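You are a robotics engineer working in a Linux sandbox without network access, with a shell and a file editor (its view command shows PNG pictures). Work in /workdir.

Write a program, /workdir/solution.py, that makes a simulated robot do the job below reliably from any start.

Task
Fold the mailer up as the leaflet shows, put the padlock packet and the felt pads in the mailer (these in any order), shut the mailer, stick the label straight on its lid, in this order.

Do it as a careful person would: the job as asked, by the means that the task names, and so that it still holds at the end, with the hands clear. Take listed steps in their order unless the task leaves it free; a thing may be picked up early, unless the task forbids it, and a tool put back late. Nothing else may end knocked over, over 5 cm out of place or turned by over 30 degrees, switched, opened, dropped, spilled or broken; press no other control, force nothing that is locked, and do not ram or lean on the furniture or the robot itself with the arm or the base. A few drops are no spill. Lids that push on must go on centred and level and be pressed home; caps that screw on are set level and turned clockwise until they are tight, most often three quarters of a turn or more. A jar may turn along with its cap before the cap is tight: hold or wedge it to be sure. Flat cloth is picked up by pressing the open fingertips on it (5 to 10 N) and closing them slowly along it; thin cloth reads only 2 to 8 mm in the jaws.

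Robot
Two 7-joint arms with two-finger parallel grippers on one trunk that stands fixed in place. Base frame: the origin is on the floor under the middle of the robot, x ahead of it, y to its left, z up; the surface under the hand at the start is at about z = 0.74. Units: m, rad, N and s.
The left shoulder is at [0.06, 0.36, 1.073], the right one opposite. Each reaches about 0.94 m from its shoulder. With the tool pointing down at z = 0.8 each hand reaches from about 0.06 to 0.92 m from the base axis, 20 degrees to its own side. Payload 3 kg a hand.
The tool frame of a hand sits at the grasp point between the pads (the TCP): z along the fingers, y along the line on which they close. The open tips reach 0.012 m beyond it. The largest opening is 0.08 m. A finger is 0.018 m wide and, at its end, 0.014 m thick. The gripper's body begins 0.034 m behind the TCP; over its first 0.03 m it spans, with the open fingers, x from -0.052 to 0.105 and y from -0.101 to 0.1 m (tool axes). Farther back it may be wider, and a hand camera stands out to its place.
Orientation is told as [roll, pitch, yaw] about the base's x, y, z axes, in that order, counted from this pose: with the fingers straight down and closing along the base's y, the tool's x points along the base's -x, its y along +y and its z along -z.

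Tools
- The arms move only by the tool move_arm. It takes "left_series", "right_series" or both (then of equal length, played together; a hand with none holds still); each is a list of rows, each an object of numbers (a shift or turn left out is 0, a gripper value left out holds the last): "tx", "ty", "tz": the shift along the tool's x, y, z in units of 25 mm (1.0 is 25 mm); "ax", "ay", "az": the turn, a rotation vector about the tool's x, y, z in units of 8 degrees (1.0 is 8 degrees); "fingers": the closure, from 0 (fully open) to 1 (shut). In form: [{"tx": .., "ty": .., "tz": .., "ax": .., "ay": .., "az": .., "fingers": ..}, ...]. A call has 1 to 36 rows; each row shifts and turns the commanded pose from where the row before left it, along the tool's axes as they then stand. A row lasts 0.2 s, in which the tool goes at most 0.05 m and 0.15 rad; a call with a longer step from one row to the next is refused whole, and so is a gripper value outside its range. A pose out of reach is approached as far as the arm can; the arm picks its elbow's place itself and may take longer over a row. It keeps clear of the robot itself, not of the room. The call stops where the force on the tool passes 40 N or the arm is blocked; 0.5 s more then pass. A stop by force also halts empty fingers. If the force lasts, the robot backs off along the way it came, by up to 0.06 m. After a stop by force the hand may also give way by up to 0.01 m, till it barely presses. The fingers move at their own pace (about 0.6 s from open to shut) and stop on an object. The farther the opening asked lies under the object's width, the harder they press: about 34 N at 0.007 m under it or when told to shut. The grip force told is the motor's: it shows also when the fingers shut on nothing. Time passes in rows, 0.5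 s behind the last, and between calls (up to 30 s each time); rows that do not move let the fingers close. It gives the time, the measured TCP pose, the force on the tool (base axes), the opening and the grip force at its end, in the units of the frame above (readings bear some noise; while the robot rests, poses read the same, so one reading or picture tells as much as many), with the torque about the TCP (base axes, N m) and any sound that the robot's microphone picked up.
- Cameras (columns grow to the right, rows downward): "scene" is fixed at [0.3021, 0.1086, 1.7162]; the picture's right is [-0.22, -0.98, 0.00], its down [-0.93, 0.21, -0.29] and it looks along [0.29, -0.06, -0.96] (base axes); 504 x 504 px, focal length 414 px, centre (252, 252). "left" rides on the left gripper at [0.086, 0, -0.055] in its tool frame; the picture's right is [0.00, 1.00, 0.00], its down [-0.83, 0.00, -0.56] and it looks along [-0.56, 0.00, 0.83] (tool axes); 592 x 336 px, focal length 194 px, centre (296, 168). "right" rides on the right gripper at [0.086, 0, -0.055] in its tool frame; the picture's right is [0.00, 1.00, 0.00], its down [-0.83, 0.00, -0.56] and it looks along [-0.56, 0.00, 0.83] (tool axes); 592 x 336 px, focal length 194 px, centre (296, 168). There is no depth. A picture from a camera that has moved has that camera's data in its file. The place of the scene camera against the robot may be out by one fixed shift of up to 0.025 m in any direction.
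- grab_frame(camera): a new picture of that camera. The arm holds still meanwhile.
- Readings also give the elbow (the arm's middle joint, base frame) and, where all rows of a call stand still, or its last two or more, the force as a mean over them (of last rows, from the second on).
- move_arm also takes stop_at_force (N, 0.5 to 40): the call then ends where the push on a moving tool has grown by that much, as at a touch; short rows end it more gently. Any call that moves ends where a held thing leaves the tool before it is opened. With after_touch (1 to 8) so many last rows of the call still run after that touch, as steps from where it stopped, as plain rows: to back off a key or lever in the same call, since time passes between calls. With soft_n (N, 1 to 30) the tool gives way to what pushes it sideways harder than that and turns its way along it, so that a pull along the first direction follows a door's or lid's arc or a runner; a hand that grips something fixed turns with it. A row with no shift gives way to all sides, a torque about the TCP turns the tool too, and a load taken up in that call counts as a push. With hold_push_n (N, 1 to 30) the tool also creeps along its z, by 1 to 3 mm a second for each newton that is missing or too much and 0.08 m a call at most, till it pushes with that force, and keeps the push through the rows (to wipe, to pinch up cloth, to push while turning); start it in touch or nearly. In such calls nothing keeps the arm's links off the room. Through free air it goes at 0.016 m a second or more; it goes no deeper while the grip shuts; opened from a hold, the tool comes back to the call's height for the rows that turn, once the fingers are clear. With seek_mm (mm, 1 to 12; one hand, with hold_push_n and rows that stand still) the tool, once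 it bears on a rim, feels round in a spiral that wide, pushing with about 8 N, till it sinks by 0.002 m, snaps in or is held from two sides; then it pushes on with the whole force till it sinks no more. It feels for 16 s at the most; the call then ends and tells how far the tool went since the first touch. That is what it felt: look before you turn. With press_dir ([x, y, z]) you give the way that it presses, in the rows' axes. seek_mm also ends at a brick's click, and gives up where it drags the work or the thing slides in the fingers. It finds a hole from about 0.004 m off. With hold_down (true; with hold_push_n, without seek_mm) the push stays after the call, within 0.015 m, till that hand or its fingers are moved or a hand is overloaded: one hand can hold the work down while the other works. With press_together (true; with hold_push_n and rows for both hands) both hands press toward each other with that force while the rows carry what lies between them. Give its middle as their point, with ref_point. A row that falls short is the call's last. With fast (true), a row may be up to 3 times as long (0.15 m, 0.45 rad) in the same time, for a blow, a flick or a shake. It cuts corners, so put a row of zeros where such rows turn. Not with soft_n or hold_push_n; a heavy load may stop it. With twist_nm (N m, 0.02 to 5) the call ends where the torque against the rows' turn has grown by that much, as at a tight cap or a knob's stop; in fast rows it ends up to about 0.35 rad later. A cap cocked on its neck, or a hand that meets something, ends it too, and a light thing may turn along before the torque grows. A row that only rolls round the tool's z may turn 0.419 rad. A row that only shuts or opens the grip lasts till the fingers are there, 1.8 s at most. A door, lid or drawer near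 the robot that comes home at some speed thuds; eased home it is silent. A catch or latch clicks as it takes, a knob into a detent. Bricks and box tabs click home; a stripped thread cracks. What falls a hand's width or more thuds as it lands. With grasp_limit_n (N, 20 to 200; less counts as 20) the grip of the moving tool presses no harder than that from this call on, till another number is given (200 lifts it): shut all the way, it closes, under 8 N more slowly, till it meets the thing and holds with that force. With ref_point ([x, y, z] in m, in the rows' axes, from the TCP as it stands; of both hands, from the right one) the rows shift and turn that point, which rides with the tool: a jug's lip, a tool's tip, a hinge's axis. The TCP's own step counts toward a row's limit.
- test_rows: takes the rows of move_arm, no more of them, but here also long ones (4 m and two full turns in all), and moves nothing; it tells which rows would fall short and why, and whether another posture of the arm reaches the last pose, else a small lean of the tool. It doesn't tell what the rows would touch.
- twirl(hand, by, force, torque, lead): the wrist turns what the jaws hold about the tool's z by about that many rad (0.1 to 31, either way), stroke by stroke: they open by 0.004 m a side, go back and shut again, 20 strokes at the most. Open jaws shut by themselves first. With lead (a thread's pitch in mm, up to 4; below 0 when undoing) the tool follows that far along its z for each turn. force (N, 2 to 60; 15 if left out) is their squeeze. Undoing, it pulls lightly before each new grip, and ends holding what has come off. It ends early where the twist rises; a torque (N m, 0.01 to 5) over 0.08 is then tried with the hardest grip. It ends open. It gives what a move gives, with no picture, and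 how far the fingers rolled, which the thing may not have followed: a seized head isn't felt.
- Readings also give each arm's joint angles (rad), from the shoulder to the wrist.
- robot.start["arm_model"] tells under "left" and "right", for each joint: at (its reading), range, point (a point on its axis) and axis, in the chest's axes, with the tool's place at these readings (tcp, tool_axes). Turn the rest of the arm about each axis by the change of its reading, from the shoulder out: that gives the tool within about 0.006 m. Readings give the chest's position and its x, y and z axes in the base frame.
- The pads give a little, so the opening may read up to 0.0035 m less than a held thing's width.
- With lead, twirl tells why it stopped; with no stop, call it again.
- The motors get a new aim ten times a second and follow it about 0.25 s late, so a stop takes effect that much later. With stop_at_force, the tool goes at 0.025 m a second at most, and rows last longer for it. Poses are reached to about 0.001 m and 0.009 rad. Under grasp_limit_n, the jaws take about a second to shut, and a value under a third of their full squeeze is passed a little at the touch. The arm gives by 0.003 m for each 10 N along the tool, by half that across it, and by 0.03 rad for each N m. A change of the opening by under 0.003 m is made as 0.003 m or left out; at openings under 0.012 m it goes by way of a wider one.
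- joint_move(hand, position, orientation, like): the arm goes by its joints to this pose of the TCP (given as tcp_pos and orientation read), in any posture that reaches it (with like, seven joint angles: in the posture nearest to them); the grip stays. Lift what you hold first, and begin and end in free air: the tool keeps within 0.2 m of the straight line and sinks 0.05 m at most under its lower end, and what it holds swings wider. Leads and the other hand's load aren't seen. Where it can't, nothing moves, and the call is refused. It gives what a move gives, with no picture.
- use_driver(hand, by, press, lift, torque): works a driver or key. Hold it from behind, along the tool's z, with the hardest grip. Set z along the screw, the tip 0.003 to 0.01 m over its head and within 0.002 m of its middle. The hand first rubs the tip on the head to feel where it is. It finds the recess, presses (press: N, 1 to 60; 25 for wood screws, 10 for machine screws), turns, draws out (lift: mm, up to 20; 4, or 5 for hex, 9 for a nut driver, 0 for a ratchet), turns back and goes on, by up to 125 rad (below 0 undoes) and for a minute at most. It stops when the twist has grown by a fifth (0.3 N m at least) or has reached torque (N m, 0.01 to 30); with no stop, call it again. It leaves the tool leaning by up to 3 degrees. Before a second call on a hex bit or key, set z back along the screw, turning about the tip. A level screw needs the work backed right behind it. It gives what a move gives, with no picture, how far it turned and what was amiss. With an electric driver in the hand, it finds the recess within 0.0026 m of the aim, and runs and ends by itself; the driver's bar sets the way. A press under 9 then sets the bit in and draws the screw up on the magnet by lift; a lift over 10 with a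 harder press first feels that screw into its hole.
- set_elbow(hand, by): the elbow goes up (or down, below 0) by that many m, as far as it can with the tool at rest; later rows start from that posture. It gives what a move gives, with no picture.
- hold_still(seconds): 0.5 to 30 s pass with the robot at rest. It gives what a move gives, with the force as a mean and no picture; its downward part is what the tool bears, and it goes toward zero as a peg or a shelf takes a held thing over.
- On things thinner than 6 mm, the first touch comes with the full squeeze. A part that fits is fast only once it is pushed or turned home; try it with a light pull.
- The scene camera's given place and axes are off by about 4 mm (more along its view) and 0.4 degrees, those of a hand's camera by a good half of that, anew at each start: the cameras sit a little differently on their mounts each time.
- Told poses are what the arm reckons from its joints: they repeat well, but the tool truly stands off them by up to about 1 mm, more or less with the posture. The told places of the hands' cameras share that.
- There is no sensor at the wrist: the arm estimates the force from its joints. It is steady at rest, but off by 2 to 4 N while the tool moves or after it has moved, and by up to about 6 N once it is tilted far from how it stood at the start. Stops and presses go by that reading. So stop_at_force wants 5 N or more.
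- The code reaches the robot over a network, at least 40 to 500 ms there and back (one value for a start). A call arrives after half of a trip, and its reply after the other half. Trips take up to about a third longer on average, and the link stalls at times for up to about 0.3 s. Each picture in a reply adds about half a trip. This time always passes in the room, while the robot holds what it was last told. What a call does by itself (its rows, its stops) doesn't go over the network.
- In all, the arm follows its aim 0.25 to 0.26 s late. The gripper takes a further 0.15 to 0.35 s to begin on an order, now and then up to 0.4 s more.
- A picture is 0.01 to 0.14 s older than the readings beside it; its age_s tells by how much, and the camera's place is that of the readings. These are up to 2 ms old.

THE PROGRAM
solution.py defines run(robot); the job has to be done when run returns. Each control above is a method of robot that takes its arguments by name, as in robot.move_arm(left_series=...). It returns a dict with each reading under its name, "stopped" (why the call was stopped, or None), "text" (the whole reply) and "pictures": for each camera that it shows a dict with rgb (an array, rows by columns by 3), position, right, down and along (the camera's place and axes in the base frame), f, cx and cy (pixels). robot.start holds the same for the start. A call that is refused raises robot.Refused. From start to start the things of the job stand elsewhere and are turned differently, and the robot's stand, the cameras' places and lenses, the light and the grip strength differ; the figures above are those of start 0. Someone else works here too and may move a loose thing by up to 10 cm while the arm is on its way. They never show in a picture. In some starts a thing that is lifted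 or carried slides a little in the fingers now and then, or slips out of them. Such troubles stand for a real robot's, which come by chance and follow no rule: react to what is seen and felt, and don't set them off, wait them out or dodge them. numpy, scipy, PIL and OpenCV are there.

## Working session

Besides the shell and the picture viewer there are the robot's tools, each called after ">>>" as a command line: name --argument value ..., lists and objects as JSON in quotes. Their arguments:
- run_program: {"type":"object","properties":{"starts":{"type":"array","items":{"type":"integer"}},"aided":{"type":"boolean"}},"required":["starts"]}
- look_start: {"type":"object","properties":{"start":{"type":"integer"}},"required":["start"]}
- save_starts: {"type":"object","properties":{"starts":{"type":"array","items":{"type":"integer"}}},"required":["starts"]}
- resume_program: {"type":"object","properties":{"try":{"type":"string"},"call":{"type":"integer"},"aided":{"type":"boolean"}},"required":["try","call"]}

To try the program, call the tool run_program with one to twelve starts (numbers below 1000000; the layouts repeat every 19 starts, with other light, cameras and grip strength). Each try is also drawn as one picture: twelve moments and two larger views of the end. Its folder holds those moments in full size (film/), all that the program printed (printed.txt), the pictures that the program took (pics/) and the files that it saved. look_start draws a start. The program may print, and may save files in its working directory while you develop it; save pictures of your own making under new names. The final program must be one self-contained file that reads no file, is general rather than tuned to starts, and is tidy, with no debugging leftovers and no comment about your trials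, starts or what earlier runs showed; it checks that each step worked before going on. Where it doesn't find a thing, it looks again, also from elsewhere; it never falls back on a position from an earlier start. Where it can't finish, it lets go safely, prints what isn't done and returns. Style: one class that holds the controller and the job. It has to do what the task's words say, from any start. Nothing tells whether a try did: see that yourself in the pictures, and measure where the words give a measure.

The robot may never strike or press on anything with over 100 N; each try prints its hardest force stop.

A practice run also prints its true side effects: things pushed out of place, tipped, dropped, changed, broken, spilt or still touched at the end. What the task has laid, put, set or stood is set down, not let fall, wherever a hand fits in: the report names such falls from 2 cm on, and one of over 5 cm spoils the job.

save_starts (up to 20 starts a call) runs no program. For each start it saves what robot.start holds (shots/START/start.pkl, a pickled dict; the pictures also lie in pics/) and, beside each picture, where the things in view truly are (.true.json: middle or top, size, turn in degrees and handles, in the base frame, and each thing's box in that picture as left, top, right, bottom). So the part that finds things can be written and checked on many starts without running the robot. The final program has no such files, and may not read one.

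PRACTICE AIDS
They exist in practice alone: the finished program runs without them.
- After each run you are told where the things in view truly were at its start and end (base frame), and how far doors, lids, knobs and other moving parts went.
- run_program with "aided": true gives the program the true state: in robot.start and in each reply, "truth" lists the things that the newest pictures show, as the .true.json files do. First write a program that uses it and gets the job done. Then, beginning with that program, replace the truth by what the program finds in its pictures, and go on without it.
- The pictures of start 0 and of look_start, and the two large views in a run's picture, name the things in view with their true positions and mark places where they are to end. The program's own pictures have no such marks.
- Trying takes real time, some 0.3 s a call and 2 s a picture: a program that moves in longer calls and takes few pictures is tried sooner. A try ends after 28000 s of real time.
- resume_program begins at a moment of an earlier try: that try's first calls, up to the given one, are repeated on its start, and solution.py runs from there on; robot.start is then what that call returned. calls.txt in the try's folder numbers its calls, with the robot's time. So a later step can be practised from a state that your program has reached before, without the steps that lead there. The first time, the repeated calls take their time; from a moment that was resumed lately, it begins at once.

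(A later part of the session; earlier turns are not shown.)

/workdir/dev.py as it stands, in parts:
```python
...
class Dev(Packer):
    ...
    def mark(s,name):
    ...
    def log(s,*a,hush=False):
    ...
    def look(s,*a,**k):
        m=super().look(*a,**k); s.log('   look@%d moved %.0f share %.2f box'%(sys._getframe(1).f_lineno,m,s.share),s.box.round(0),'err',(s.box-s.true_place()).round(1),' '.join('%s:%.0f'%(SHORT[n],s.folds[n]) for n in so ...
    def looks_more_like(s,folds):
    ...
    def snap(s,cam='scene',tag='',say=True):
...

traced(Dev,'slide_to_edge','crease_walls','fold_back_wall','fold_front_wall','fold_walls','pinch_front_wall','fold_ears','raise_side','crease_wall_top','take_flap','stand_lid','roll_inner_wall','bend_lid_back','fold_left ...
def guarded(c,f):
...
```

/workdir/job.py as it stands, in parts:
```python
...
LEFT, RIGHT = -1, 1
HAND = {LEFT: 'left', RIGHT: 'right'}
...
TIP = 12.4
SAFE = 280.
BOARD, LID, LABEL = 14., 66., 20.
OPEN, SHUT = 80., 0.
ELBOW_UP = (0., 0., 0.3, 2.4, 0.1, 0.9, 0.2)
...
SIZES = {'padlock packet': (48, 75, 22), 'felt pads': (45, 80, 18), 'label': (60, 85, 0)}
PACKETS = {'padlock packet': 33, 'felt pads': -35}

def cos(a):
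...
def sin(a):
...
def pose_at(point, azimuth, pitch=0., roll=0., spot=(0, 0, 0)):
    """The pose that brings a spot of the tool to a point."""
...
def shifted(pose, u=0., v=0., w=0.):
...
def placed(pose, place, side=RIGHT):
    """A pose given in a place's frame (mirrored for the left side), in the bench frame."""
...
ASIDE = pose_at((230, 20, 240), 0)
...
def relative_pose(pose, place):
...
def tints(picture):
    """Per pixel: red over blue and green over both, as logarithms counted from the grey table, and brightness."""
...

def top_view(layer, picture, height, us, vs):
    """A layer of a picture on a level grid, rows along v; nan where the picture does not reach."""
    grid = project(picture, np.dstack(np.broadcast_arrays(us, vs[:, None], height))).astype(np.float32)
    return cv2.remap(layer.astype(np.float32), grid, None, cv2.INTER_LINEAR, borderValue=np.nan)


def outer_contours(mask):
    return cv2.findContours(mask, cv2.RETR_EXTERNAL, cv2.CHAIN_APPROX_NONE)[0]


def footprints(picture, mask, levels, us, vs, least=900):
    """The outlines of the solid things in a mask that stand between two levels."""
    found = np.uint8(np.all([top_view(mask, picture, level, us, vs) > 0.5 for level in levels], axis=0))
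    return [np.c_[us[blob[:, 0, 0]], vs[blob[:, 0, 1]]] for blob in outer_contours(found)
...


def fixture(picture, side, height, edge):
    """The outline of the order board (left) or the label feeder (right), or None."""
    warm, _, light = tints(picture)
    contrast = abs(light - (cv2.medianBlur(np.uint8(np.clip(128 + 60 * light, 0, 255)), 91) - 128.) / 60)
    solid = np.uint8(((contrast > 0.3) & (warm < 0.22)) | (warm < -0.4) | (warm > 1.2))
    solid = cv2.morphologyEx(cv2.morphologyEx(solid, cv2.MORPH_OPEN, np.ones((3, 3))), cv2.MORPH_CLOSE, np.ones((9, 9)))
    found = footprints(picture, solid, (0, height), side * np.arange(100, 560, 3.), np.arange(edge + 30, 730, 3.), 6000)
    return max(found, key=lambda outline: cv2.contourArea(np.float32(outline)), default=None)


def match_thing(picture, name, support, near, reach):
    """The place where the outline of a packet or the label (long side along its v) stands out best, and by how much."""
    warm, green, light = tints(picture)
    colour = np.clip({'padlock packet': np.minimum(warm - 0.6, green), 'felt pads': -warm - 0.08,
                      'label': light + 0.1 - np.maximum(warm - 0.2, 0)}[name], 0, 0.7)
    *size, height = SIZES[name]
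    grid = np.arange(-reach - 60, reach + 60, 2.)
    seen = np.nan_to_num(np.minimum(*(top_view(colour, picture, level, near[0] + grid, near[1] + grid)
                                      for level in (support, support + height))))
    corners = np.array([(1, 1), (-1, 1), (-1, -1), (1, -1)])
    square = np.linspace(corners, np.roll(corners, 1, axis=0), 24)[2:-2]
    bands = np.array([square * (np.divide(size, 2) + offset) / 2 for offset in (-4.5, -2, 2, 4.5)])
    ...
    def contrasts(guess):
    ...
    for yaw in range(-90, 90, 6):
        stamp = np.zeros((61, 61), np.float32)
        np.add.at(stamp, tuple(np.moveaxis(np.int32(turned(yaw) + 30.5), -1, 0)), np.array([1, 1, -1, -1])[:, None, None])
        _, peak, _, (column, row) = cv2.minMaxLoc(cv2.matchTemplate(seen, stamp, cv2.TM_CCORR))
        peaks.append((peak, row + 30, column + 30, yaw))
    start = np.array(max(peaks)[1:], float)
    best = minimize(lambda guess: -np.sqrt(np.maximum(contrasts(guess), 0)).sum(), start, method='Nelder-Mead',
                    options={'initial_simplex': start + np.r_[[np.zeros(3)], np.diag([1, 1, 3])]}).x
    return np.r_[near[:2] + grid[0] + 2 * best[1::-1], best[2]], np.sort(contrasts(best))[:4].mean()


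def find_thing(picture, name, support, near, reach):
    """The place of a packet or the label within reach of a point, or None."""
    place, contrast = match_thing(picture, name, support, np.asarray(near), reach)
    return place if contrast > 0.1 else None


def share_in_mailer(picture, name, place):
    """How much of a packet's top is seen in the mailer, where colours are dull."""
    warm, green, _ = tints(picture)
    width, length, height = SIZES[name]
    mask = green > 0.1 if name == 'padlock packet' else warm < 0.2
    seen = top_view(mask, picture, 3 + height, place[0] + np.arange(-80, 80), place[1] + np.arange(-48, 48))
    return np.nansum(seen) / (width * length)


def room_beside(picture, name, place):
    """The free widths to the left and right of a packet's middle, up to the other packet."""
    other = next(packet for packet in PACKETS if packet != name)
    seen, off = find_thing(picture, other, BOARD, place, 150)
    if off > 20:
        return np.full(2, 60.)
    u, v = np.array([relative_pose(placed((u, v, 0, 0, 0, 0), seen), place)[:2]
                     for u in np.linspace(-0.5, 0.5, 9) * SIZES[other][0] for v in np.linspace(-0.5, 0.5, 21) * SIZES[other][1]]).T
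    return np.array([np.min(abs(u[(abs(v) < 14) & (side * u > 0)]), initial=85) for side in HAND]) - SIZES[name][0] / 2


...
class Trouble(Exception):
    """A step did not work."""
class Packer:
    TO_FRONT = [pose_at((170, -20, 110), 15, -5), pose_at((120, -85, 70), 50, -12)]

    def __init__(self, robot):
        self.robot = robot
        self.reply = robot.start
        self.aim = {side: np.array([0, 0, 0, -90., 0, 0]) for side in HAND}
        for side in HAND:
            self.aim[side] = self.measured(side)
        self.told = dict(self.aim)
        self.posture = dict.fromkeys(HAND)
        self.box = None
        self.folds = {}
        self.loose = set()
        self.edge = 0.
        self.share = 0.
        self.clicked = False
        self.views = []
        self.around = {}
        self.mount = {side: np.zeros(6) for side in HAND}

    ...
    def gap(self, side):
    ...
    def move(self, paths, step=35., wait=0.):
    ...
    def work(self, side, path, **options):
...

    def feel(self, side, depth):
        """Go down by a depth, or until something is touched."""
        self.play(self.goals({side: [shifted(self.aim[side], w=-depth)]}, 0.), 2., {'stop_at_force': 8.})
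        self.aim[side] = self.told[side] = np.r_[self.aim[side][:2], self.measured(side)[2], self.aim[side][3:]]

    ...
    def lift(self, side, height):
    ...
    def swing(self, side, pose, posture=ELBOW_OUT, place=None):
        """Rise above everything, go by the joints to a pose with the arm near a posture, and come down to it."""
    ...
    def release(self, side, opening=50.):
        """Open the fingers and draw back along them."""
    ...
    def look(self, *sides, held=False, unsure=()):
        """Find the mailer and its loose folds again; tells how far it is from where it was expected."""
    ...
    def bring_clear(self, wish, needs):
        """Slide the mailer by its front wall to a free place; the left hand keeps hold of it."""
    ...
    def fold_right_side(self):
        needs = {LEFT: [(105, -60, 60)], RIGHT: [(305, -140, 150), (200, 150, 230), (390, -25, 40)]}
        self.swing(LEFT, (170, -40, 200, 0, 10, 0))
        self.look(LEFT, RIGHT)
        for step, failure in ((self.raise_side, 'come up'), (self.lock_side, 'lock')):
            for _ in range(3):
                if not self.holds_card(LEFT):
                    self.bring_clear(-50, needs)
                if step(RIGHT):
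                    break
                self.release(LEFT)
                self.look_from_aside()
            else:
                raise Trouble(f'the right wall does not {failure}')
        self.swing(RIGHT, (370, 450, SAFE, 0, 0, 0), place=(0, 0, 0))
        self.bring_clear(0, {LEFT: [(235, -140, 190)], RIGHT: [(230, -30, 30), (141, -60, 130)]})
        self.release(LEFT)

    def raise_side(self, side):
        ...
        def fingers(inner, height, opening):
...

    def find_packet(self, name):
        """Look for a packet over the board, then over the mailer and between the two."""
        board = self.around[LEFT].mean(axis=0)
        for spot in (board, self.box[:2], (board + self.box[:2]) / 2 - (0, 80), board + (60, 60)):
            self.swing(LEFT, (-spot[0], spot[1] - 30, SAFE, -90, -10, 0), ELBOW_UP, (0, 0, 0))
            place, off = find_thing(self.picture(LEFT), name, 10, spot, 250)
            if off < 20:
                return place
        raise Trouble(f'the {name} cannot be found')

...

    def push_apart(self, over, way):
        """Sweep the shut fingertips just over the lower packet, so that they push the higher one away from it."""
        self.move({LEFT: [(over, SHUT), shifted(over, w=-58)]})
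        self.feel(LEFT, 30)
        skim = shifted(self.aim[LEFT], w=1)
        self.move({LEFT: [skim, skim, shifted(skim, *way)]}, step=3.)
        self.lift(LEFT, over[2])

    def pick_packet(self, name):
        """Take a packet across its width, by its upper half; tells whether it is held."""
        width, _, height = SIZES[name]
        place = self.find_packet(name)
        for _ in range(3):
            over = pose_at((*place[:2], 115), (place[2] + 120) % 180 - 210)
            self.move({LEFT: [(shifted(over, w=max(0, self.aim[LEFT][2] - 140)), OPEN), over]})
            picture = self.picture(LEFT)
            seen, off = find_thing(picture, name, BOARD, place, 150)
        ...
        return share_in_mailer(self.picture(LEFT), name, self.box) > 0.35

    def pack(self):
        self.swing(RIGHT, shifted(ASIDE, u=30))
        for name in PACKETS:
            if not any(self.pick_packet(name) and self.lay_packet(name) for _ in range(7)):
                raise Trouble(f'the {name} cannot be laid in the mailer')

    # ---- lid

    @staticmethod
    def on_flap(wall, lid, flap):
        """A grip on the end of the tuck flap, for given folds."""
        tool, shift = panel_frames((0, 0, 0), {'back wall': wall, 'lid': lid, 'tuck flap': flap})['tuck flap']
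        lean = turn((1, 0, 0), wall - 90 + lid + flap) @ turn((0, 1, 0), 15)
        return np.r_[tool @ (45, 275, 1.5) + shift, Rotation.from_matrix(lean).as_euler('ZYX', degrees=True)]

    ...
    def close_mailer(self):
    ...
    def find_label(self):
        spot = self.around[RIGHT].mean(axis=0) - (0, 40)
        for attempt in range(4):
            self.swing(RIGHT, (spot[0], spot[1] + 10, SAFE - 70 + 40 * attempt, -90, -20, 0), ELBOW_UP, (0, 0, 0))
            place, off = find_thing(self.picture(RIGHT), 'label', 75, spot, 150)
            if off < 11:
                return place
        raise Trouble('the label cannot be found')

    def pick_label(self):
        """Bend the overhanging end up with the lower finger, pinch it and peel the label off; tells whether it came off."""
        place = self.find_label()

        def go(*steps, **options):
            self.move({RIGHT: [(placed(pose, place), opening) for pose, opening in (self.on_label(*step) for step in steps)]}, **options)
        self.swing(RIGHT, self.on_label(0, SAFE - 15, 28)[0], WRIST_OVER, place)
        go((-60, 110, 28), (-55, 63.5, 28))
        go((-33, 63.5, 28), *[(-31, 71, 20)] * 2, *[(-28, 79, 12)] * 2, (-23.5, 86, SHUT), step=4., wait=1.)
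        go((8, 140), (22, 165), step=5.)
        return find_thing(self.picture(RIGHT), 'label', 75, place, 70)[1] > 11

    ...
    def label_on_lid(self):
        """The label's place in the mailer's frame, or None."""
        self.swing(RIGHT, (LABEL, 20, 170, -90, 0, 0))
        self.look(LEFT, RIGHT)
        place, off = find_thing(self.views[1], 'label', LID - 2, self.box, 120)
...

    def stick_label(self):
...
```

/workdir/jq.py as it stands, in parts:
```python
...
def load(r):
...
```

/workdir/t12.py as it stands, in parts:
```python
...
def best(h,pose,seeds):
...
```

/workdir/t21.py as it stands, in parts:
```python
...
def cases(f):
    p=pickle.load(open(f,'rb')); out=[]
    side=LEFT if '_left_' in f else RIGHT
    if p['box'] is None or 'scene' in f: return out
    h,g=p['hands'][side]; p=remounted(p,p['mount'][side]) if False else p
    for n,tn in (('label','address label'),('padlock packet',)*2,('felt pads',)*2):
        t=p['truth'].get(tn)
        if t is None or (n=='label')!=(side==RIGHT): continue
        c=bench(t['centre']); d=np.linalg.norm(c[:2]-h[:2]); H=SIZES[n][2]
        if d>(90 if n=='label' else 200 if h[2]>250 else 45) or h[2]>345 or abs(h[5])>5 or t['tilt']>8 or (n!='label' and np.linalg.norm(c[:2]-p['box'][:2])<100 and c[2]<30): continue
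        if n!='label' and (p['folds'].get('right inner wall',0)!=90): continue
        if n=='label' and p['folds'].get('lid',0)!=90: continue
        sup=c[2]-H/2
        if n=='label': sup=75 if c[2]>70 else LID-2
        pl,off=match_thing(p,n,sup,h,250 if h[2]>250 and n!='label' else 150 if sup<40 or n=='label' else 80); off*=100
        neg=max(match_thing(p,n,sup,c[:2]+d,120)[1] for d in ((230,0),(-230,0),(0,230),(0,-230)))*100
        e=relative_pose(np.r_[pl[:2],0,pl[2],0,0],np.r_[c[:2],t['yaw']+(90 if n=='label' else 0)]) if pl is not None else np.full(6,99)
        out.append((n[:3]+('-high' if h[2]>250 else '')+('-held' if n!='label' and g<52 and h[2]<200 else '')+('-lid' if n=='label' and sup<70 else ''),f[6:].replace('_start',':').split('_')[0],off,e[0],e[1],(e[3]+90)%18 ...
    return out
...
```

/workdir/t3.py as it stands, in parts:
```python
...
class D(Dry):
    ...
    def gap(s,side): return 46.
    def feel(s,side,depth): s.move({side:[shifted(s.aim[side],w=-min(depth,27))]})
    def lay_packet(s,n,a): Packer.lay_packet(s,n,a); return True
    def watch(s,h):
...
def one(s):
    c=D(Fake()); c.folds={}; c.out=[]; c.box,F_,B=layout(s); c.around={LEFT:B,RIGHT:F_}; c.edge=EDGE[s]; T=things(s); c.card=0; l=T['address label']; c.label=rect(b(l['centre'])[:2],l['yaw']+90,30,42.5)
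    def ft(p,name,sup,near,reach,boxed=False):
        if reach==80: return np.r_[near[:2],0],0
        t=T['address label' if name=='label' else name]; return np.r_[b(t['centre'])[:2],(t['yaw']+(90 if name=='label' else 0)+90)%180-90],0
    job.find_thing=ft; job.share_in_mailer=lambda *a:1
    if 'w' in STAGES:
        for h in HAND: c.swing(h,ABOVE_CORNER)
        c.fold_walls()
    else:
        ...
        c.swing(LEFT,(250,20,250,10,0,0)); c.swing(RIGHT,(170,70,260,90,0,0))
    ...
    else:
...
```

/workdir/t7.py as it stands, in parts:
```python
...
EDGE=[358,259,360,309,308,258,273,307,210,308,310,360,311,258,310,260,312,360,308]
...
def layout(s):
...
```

```bash
cd /workdir && python3 - <<'E'
s=open('job.py').read()
def rep(a,b):
    global s
    assert s.count(a)==1,(s.count(a),a)
    s=s.replace(a,b)
rep('''def match_thing(picture, name, support, near, reach):
    """The place where the outline of a packet or the label (long side along its v) stands out best, and by how much."""''','''def find_thing(picture, name, support, near, reach):
    """The place near a point where the outline of a packet or the label (long side along its v) stands out, or None."""''')
i=s.index("    return np.r_[near[:2] + grid[0]"); j=s.index('def share_in_mailer')
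s=s[:i]+'''    if np.sort(contrasts(best))[:3].mean() < LEAST_CONTRAST[name]:
        return None
    return np.r_[near[:2] + grid[0] + 2 * best[1::-1], best[2]]


'''+s[j:]
rep("PACKETS = {","LEAST_CONTRAST = {'padlock packet': 0.04, 'felt pads': 0.1, 'label': 0.28}\nPACKETS = {")
rep("""    seen, off = find_thing(picture, other, BOARD, place, 150)
    if off > 20:""","""    seen = find_thing(picture, other, BOARD, place, 110)
    if seen is None:""")
rep("    warm, _, light = tints(picture)\n    contrast","    warm, green, light = tints(picture)\n    contrast")
rep("(warm < -0.4) | (warm > 1.2))","(warm < -0.4) | ((warm > 1.2) & (green > 0)))")
rep("""np.arange(edge + 30, 730, 3.), 6000)
    return max(found, key=lambda outline: cv2.contourArea(np.float32(outline)), default=None)""","""np.arange(edge + 30, 780, 3.))
    return max(found, key=lambda outline: cv2.contourArea(outline) / np.linalg.norm(outline.mean(axis=0)) ** 3, default=None)""")
rep("us, vs, least=900):","us, vs):")
rep("""[np.c_[us[blob[:, 0, 0]], vs[blob[:, 0, 1]]] for blob in outer_contours(found)
            if cv2.contourArea(blob) * (us[1] - us[0]) ** 2 > least]""","""[np.float32(np.c_[us[blob[:, 0, 0]], vs[blob[:, 0, 1]]]) for blob in outer_contours(found)
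            if cv2.contourArea(blob) * (us[1] - us[0]) ** 2 > 6000]""")
i=s.index('def outer_contours'); j=s.index('def find_thing')
s=s[:i]+'''def fixture(picture, side, height, edge):
    """The outline of the order board (left) or the label feeder (right), or None."""
    warm, green, light = tints(picture)
    contrast = abs(light - (cv2.medianBlur(np.uint8(np.clip(128 + 60 * light, 0, 255)), 91) - 128.) / 60)
    solid = np.uint8(((contrast > 0.3) & (warm < 0.22)) | (warm < -0.4) | ((warm > 1.2) & (green > 0)))
    solid = cv2.morphologyEx(cv2.morphologyEx(solid, cv2.MORPH_OPEN, np.ones((3, 3))), cv2.MORPH_CLOSE, np.ones((9, 9)))
    us, vs = side * np.arange(100, 560, 3.), np.arange(edge + 30, 780, 3.)
    footprint = np.uint8(np.all([top_view(solid, picture, level, us, vs) > 0.5 for level in (0, height)], axis=0))
    outlines = [np.float32([us[blob[:, 0, 0]], vs[blob[:, 0, 1]]]).T.copy()
                for blob in cv2.findContours(footprint, cv2.RETR_EXTERNAL, cv2.CHAIN_APPROX_NONE)[0]]
    return max((outline for outline in outlines if cv2.contourArea(outline) > 6000), default=None,
               key=lambda outline: cv2.contourArea(outline) / np.linalg.norm(outline.mean(axis=0)) ** 3)


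'''+s[j:]
rep("""        self.bring_clear(0, {LEFT: [(235, -140, 190)], RIGHT: [(230, -30, 30), (141, -60, 130)]})
        self.release(LEFT)
""","""        self.bring_clear(0, self.ROOM_FOR_LID)
        self.release(LEFT)
""")
rep("    TO_FRONT = [","    ROOM_FOR_LID = {LEFT: [(235, -140, 190)], RIGHT: [(230, -30, 30), (141, -60, 130)]}\n    TO_FRONT = [")
i=s.index('    def find_packet'); j=s.index('    def push_apart')
s=s[:i]+'''    def support(self, place):
        """The height of what lies under a place: the order board or the table."""
        return BOARD * (cv2.pointPolygonTest(cv2.convexHull(self.around[LEFT]), tuple(place[:2]), False) > 0)

    def find_packet(self, name):
        """Look for a packet over the board, then between board and mailer and around the mailer."""
        board, box = self.around[LEFT].mean(axis=0), self.box[:2]
        for spot in (board, (board + box) / 2 - (0, 90), box - (120, 60), board + (-40, 70), box + (120, -60)):
            self.swing(LEFT, (-spot[0], spot[1] - 30, SAFE, -90, -10, 0), ELBOW_UP, (0, 0, 0))
            place = find_thing(self.picture(LEFT), name, BOARD / 2, spot, 250)
            if place is not None:
                return place
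        raise Trouble(f'the {name} cannot be found')

    def slide_mailer(self, wish, needs):
        self.swing(LEFT, ASIDE)
        self.look(LEFT, RIGHT)
        self.bring_clear(wish, needs)
        self.release(LEFT)
        self.work(LEFT, [pose_at((150, -40, 200), 0)])

    def off_middle(self, name):
        """How far the held packet's middle lies beyond the fingers."""
        hand = self.aim[LEFT]
        place = find_thing(self.picture(LEFT), name, hand[2] - SIZES[name][2], hand, 50)
        return 0. if place is None else np.dot(hand[:2] - place[:2], (cos(hand[3]), sin(hand[3])))

'''+s[j:]
i=s.index('    def pick_packet'); j=s.index('    # ---- lid')
s=s[:i]+'''    def grip_packet(self, name):
        """Grip a packet across its width, by its upper half; tells whether it is held."""
        width, _, height = SIZES[name]
        place = self.find_packet(name)
        if np.all(abs(place - self.box)[:2] < (205, 150)) and place[0] < self.box[0] - 100:
            self.slide_mailer(place[0] + 230, {RIGHT: [(105, -60, 60), (145, 60, 200)]})
            place = self.find_packet(name)
        for _ in range(3):
            over = pose_at((*place[:2], 115), (place[2] + 120) % 180 - 210)
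            self.move({LEFT: [(shifted(over, w=max(0, self.aim[LEFT][2] - 140)), OPEN), over]})
            picture = self.picture(LEFT)
            expected, place = place, find_thing(picture, name, self.support(place), place, 110)
            if place is None:
                return False
            if np.linalg.norm(place[:2] - expected[:2]) < 15:
                break
        over = pose_at((*place[:2], 115), over[3] + (place[2] - over[3]) % 180 - 90)
        across, room = np.array([cos(place[2]), sin(place[2])]), room_beside(picture, name, place)
        if room.min() < 26:
            way = across * np.sign(room[1] - room[0])
            self.push_apart(shifted(over, *-way * (width + room.min())), 46 * way)
            return False
        play = np.minimum((room - 14) / 2, 12)
        over = shifted(over, *across * (play[1] - play[0]) / 2)
        self.move({LEFT: [(over, width + play.sum()), shifted(over, w=-55)]})
        self.feel(LEFT, 52)
        if self.aim[LEFT][2] < BOARD + TIP + 3:
            grip = shifted(self.aim[LEFT], w=max(1, self.support(place) + height - self.aim[LEFT][2]))
            self.move({LEFT: [grip, grip, (grip, SHUT)]}, wait=1.2)
            if height - 4 < self.gap(LEFT) < width + 4 and abs(self.off_middle(name)) < 10:
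                return True
        self.move({LEFT: [(self.aim[LEFT], width + play.sum())] * 4 + [shifted(self.aim[LEFT], w=10), over]}, step=20.)
        return False

    def lay_packet(self, name):
        """Carry the gripped packet round the lid and set it down in the mailer; tells whether it lies there."""
        def above(u, v, w):
            return placed(pose_at((u, v, w), -90), self.box)

        self.look(RIGHT)
        width, hand = self.gap(LEFT), self.aim[LEFT]
        low = shifted(hand, w=68 - hand[2])
        path = [shifted(hand, w=8), low]
        if relative_pose(hand, self.box)[1] > 0:
            path.append(np.r_[min(hand[0], self.box[0] - 255), self.box[1] - 10, (low + above(0, 0, 68))[2:] / 2])
        self.move({LEFT: path + [above(min(hand[0] - self.box[0], -200), -10, 68), above(-150, -10, 100), above(PACKETS[name], 0, 100)]})
        along = 0.
        for _ in range(3):
            if self.gap(LEFT) < width - 6:
                break
            self.move({LEFT: [above(PACKETS[name], along, 100)]})
            self.feel(LEFT, 66, 4.)
            if self.aim[LEFT][2] < 65:
                self.move({LEFT: [(self.aim[LEFT], width + 8)] * 5 + [above(PACKETS[name], along, 115)]}, step=20.)
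                break
            self.lift(LEFT, 115)
            self.look(LEFT, RIGHT)
            along = -np.clip(self.off_middle(name), -25, 25)
        else:
            raise Trouble(f'the {name} does not go into the mailer')
        self.move({LEFT: [(above(PACKETS[name], 15, 145), OPEN)]}, wait=0.6)
        self.look(LEFT, RIGHT)
        return share_in_mailer(self.views[0], name, self.box) > 0.35

    def pack(self):
        place = self.box
        self.swing(RIGHT, shifted(ASIDE, u=30))
        for name in PACKETS:
            if not any(self.grip_packet(name) and self.lay_packet(name) for _ in range(8)):
                raise Trouble(f'the {name} cannot be laid in the mailer')
        if np.any(abs(self.box - place) > (15, 15, 5)):
            self.slide_mailer(0, self.ROOM_FOR_LID)

'''+s[j:]
rep('''    def feel(self, side, depth):''','''    def feel(self, side, depth, step=2.):''')
rep("0.), 2., {'stop_at_force': 8.})","0.), step, {'stop_at_force': 8.})")
rep("""            place, off = find_thing(self.picture(RIGHT), 'label', 75, spot, 150)
            if off < 11:""","""            place = find_thing(self.picture(RIGHT), 'label', 75, spot, 130)
            if place is not None:""")
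rep("find_thing(self.picture(RIGHT), 'label', 75, place, 70)[1] > 11","find_thing(self.picture(RIGHT), 'label', 75, place, 10) is None")
rep("""        place, off = find_thing(self.views[1], 'label', LID - 2, self.box, 120)
        return relative_pose(np.r_[place[:2], 0, place[2], 0, 0], self.box)[[0, 1, 3]] if off < 14 else None""","""        place = find_thing(self.views[1], 'label', LID - 2, self.box, 70)
        return None if place is None else relative_pose(np.r_[place[:2], 0, place[2], 0, 0], self.box)[[0, 1, 3]]""")
rep("        self.share = 0.\n","")
s=s.replace("self.share","share")
open('job.py','w').write(s)
s=open('dev.py').read()
s=s.replace("'pick_packet'","'grip_packet','slide_mailer'").replace("moved %.0f share %.2f box'%(sys._getframe(1).f_lineno,m,s.share)","moved %.0f box'%(sys._getframe(1).f_lineno,m)")
open('dev.py','w').write(s)
s=open('t3.py').read()
s=s.replace("if reach==80: return np.r_[near[:2],0],0","if reach==50: return np.r_[near[:2],0]").replace("%180-90],0\n","%180-90]\n").replace("def feel(s,side,depth): s.move({side:[shifted(s.aim[side],w=-min(depth,27))]})","def feel(s,side,depth,step=2): s.move({side:[shifted(s.aim[side],w=-(depth if depth==66 else min(depth,34)))]})").replace("def lay_packet(s,n,a): Packer.lay_packet(s,n,a); return True","def lay_packet(s,n): s.views=[None]; Packer.lay_packet(s,n); return True\n    def support(s,p): return 14.").replace("job.share_in_mailer=lambda *a:1","job.share_in_mailer=lambda *a:1; job.room_beside=lambda *a:np.full(2,60.)")
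open('t3.py','w').write(s)
E
cat > t19.py <<'E'
import sys,pickle,glob,numpy as np
from dev import *
from t7 import layout,EDGE
for r in ['runs/034_start11','runs/044_start0']+sorted(glob.glob('runs/04[89]_*')+glob.glob('runs/05[3-9]_*')+glob.glob('runs/06*')):
    s=int(r.split('start')[1])%19; box,F,B=layout(s); o=''
    if not glob.glob(r+'/p02_*.pkl'): continue
    for side,T,n,h in ((LEFT,B,1,14),(RIGHT,F,2,72)):
        p=pickle.load(open(glob.glob('%s/p%02d_*.pkl'%(r,n))[0],'rb')); a=fixture(p,side,h,EDGE[s])
        e=np.r_[T.min(0)-a.min(0),a.max(0)-T.max(0)].round() if a is not None else np.full(4,999)
        if abs(e).max()>26: o+=' %s %s'%(HAND[side],e)
    print(r[5:]+o,end='; ')
E
export OMP_NUM_THREADS=1 OPENBLAS_NUM_THREADS=1; python3 t19.py; echo; ST=p timeout 550 python3 t3.py
```

```text
034_start11 right [ -2.  -6. 129.  66.]; 044_start0 left [-16. -26. -20. -28.]; 048_start12; 048_start14 right [ 7.  8. 40. 71.]; 048_start15; 048_start8; 048_start9; 049_start1; 049_start2; 049_start3; 049_start4; 049_start5; 049_start6; 053_start25; 053_start26 right [-10.  -7.  86.  35.]; 053_start29; 053_start30 right [ -5.  -9. 123.  66.]; 053_start32; 053_start35 left [ -7.  -9. -14. -28.]; 053_start36 left [ 93. -15. -17. -38.]; 053_start37; 
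place:0 19 0{[ 20. 458.]} 1{[  0. 450.]} 2{[ 40. 460.]} 3{[ 90. 430.]} 4{[  0. 450.]} 5{[  0. 450.]} 6{[  0. 450.]} 7{[ 40. 450.]} 8{[ 80. 420.]} 9{[130. 450.]} 10{[  0. 450.]} 11{[ 20. 460.]} 12{[ 20. 450.]} 13
time:9999 19 0{76} 1{81} 2{76} 3{82} 4{78} 5{76} 6{76} 7{82} 8{80} 9{76} 10{79} 11{74} 12{74} 13{83} 14{74} 15{78} 16{81} 17{83} 18{82}
```

```bash
cd /workdir && grep -E "== fold_right_side" runs/053_start25/log.txt | sed 's/.*call/call/'; N=$(grep -E "== fold_right_side" runs/053_start25/log.txt | sed -E 's/.*call ([0-9]+).*/\1/'); cat > solution.py <<E
import sys; sys.path.insert(0,'/workdir')
from dev import *
def run(robot):
    c=Dev(robot,resume=('053_start25',$N)); c.things=('padlock packet','felt pads'); c.around={k:np.float32(v) for k,v in c.around.items()}
    def put(n,pose):
        for k in range(5):
            if c.grip_packet(n): break
        h=c.aim[LEFT]; c.move({LEFT:[shifted(h,w=45),shifted(pose,u=-70),pose]}); c.feel(LEFT,60,3.); g=c.aim[LEFT]
        c.move({LEFT:[(g,56)]*4+[shifted(g,w=90)]}); c.snap('left','put')
    def f():
        c.swing(RIGHT, shifted(ASIDE, u=30))
        put('padlock packet',placed(pose_at((-140,-25,80),-80),c.box))
        put('felt pads',placed(pose_at((-370,25,80),-150),c.box))
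        c.mark('placed'); c.pack(); c.things=(); c.quiet=True
        c.close_mailer()
        c.things=('address label',)
        c.stick_label()
        c.log('DONE'); c.snap()
    guarded(c,f)
E
```

```text
call 176, t=463
```

>>> resume_program --try "053_start25" --call 176 --aided true

```text
start 25: the program ran to its end; ended at 573 s after 59 calls; force stops 5, the hardest at 52 N; side effects: order left inner is still touched; order lock was dropped, not set down; padlock packet was let fall 6 cm into its place; picture: runs/054_start25/film.png
truly, at the start (base frame, m): mailer middle [0.384, 0.053, 0.741], turned -71.0 degrees; padlock packet middle [0.574, 0.46, 0.765], turned -167.0 degrees; mailer inside top [0.388, 0.055, 0.743], turned -71.0 degrees; felt pads middle [0.589, 0.361, 0.763], turned -176.0 degrees; address label middle [0.557, -0.241, 0.815], turned -77.0 degrees; order board middle [0.581, 0.41, 0.747], turned -171.0 degrees; mailer right outer wall middle [0.426, -0.07, 0.741], turned to -0.0 degrees (shut 90.0, open 0.0); mailer right wall top middle [0.437, -0.103, 0.741], turned to 0.0 degrees (shut 90.0, open 0.0); mailer right front ear middle [0.338, -0.09, 0.741], turned to -0.0 degrees (shut 90.0, open 0.0); mailer right inner wall middle [0.448, -0.135, 0.741], turned to 0.0 degrees (shut 90.0, open 0.0); mailer left inner wall middle [0.32, 0.242, 0.741], turned to 0.0 degrees (shut 90.0, open 0.0); mailer left back ear middle [0.43, 0.197, 0.741], turned to 0.0 degrees (shut 90.0, open 0.0); mailer right back ear middle [0.507, -0.033, 0.741], turned to 0.0 degrees (shut 90.0, open 0.0); mailer left lid wing middle [0.519, 0.216, 0.741], turned to 0.0 degrees (shut 90.0, open 0.0); mailer left wall top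 middle [0.331, 0.209, 0.741], turned to 0.0 degrees (shut 90.0, open 0.0); mailer front wall middle [0.298, 0.024, 0.741], turned to 0.0 degrees (shut 90.0, open 0.0)
truly, at the end (base frame, m): mailer middle [0.451, 0.011, 0.741], turned -90.0 degrees; padlock packet middle [0.425, 0.141, 0.751], turned -171.0 degrees; mailer inside top [0.455, 0.011, 0.743], turned -90.0 degrees; felt pads middle [0.476, 0.369, 0.749], turned 119.0 degrees; address label middle [0.557, -0.241, 0.815], turned -77.0 degrees; mailer left wall top middle [0.452, 0.107, 0.804], turned to 94.8 degrees (shut 90.0, open 0.0); mailer left front ear middle [0.419, 0.107, 0.772], turned to 89.5 degrees (shut 90.0, open 0.0); mailer left outer wall middle [0.452, 0.11, 0.773], turned to 89.6 degrees (shut 90.0, open 0.0); mailer left inner wall middle [0.452, 0.103, 0.773], turned to 84.7 degrees (shut 90.0, open 0.0); mailer left lid wing middle [0.555, 0.121, 0.842], turned to 0.0 degrees (shut 90.0, open 0.0); mailer front wall middle [0.392, 0.012, 0.773], turned to 90.1 degrees (shut 90.0, open 0.0); mailer back wall middle [0.51, 0.011, 0.773], turned to 89.8 degrees (shut 90.0, open 0.0); mailer lid middle [0.554, 0.011, 0.842], turned to -49.2 degrees (shut 90.0, open 0.0); mailer right inner wall middle [0.451, -0.08, 0.773], turned to 86.2 degrees (shut 90.0, open 0.0); mailer right wall top middle [0.451, -0.084, 0.804], turned to 93.1 degrees (shut 90.0, open 0.0); mailer right lid wing middle [0.554, -0.1, 0.842], turned to -1.2 degrees (shut 90.0, open 0.0)
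truly, parts that move: mailer right outer wall turns from 90 (shut) to 0 (open) degrees: -0 at the start, -0 to 90.4 on the way, 89.6 at the end; mailer right wall top turns from 90 (shut) to 0 (open) degrees: 0 at the start, 0 to 99 on the way, 93.1 at the end; mailer right front ear turns from 90 (shut) to 0 (open) degrees: -0 at the start, -59.5 to 149.1 on the way, 89.5 at the end; mailer right inner wall turns from 90 (shut) to 0 (open) degrees: 0 at the start, 0 to 110.4 on the way, 86.2 at the end; mailer left inner wall turns from 90 (shut) to 0 (open) degrees: 0 at the start, 0 to 111 on the way, 84.7 at the end; mailer left back ear turns from 90 (shut) to 0 (open) degrees: 0 at the start, -7.7 to 148.4 on the way, 89.5 at the end; mailer right back ear turns from 90 (shut) to 0 (open) degrees: 0 at the start, -7.7 to 163.1 on the way, 89.5 at the end; mailer left lid wing turns from 90 (shut) to 0 (open) degrees: 0 at the start, 0 to 0 on the way, 0 at the end
```

```bash
cd /workdir; ./lg 054_start25 "." 400 170 | sed -E 's/~?(LID|TF)=-?[0-9]+ //g; s/ t0//g; s/the force on the tool//' | grep -E "==|EXC|DONE|STOP|put|look|reach|\{" | grep -v -E "flap|stand_lid|wing" | cut -c1-170 | head -60
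```

```text
185 483.4 grip_packet:986 L[-461 124 27] F[0 3 3] g72.0 STOP row 20 (left hand):  changed by as much as was a
== grip_packet -> True rIW=86 pad[-460 123 25|-167] fel[-361 139 23|-176] box[-2 -3 1|0] #187
188 490.5 put:8 L[-140 -25 79] g47.8/30N {f-/lOW 2, f-/lWT 1}
189 491.9 put:8 L[-140 -25 77] g47.8/30N {f-/lOW 0, f-/lWT 1} STOP row 3 (left hand):  changed by as much as was as
190 494.2 put:9 L[-141 -25 166] g55.7
   (put) ~rIW=86 pad[-140 -25 11|-170] fel[-361 139 23|-176] box[2 -1 1|0]
198 508.5 grip_packet:986 L[-362 138 26] g68.6 STOP row 20 (left hand):  changed by as much as was a
== grip_packet -> True rIW=86 pad[-140 -25 11|-170] fel[-362 139 23|-176] box[2 -1 1|0] #200
201 515.5 put:8 L[-371 24 80] g43.7/30N
202 520.3 put:8 L[-370 25 19] g43.7/30N
203 522.9 put:9 L[-370 24 110] g55.7
   (put) rIW=86 pad[-140 -25 11|-170] fel[-369 26 9|119] box[2 -1 1|0]
== placed #204
   look@942 moved 5 box [  5. 449.  -0.] err [ 2.5  0.2 -0.5] LID:-49 TF:56 | rIW=86 pad[-144 -25 11|-170] fel[-374 24 9|119] box[-3 -0 1|0]
214 540.6 pinch_front_:733 L[-65 -60 53] g2.9/30N {f+/FW 0, f-/FW 0}
215 541.5 pinch_front_:734 L[-65 -60 53] g2.9/30N {f+/FW 0, f-/FW 0}
== pinch_front_wall -> True rIW=86 pad[-144 -25 11|-170] fel[-374 24 9|119] box[-2 -1 2|-1] #215
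216 543.9 drag:503 L[-78 -59 52] F[3 2 5] g2.9/30N {f+/FW 0, f-/FW 0}
== slide_mailer ~rIW=86 pad[-131 -25 11|-171] fel[-359 26 9|119] box[-1 0 1|0] #218
226 564.6 grip_packet:985 L[-130 -24 78] g72.0 {f-/lOW 2, f-/lWT 0, f-/lIW 2} STOP row 3 (left hand):  passed its limit at 40 N (th
228 566.7 grip_packet:985 L[-130 -23 77] g72.0 {f-/lOW 2, f-/lWT 0, f-/lIW 2} STOP row 1 (left hand):  passed its limit at 42 N (th
230 568.8 grip_packet:985 L[-128 -22 77] F[-1 2 6] g71.8 {f-/lWT 0, f-/lIW 1} STOP row 1 (left hand):  passed its limit at 52 N (th
232 570.9 grip_packet:985 L[-127 -22 76] F[2 0 5] g72.0 {f-/lWT 0, f-/lIW 1} STOP row 1 (left hand):  passed its limit at 45 N (th
234 573.0 grip_packet:985 L[-127 -21 74] F[0 -2 6] g71.8 {f-/lWT 0, f-/lIW 0} STOP row 1 (left hand):  passed its limit at 45 N (th
EXC Trouble('the arm is held up') [('f', 14), ('wrap', 82), ('pack', 1029), ('<genexpr>', 1029), ('wrap', 82), ('grip_packet', 985), ('move', 423)]
```

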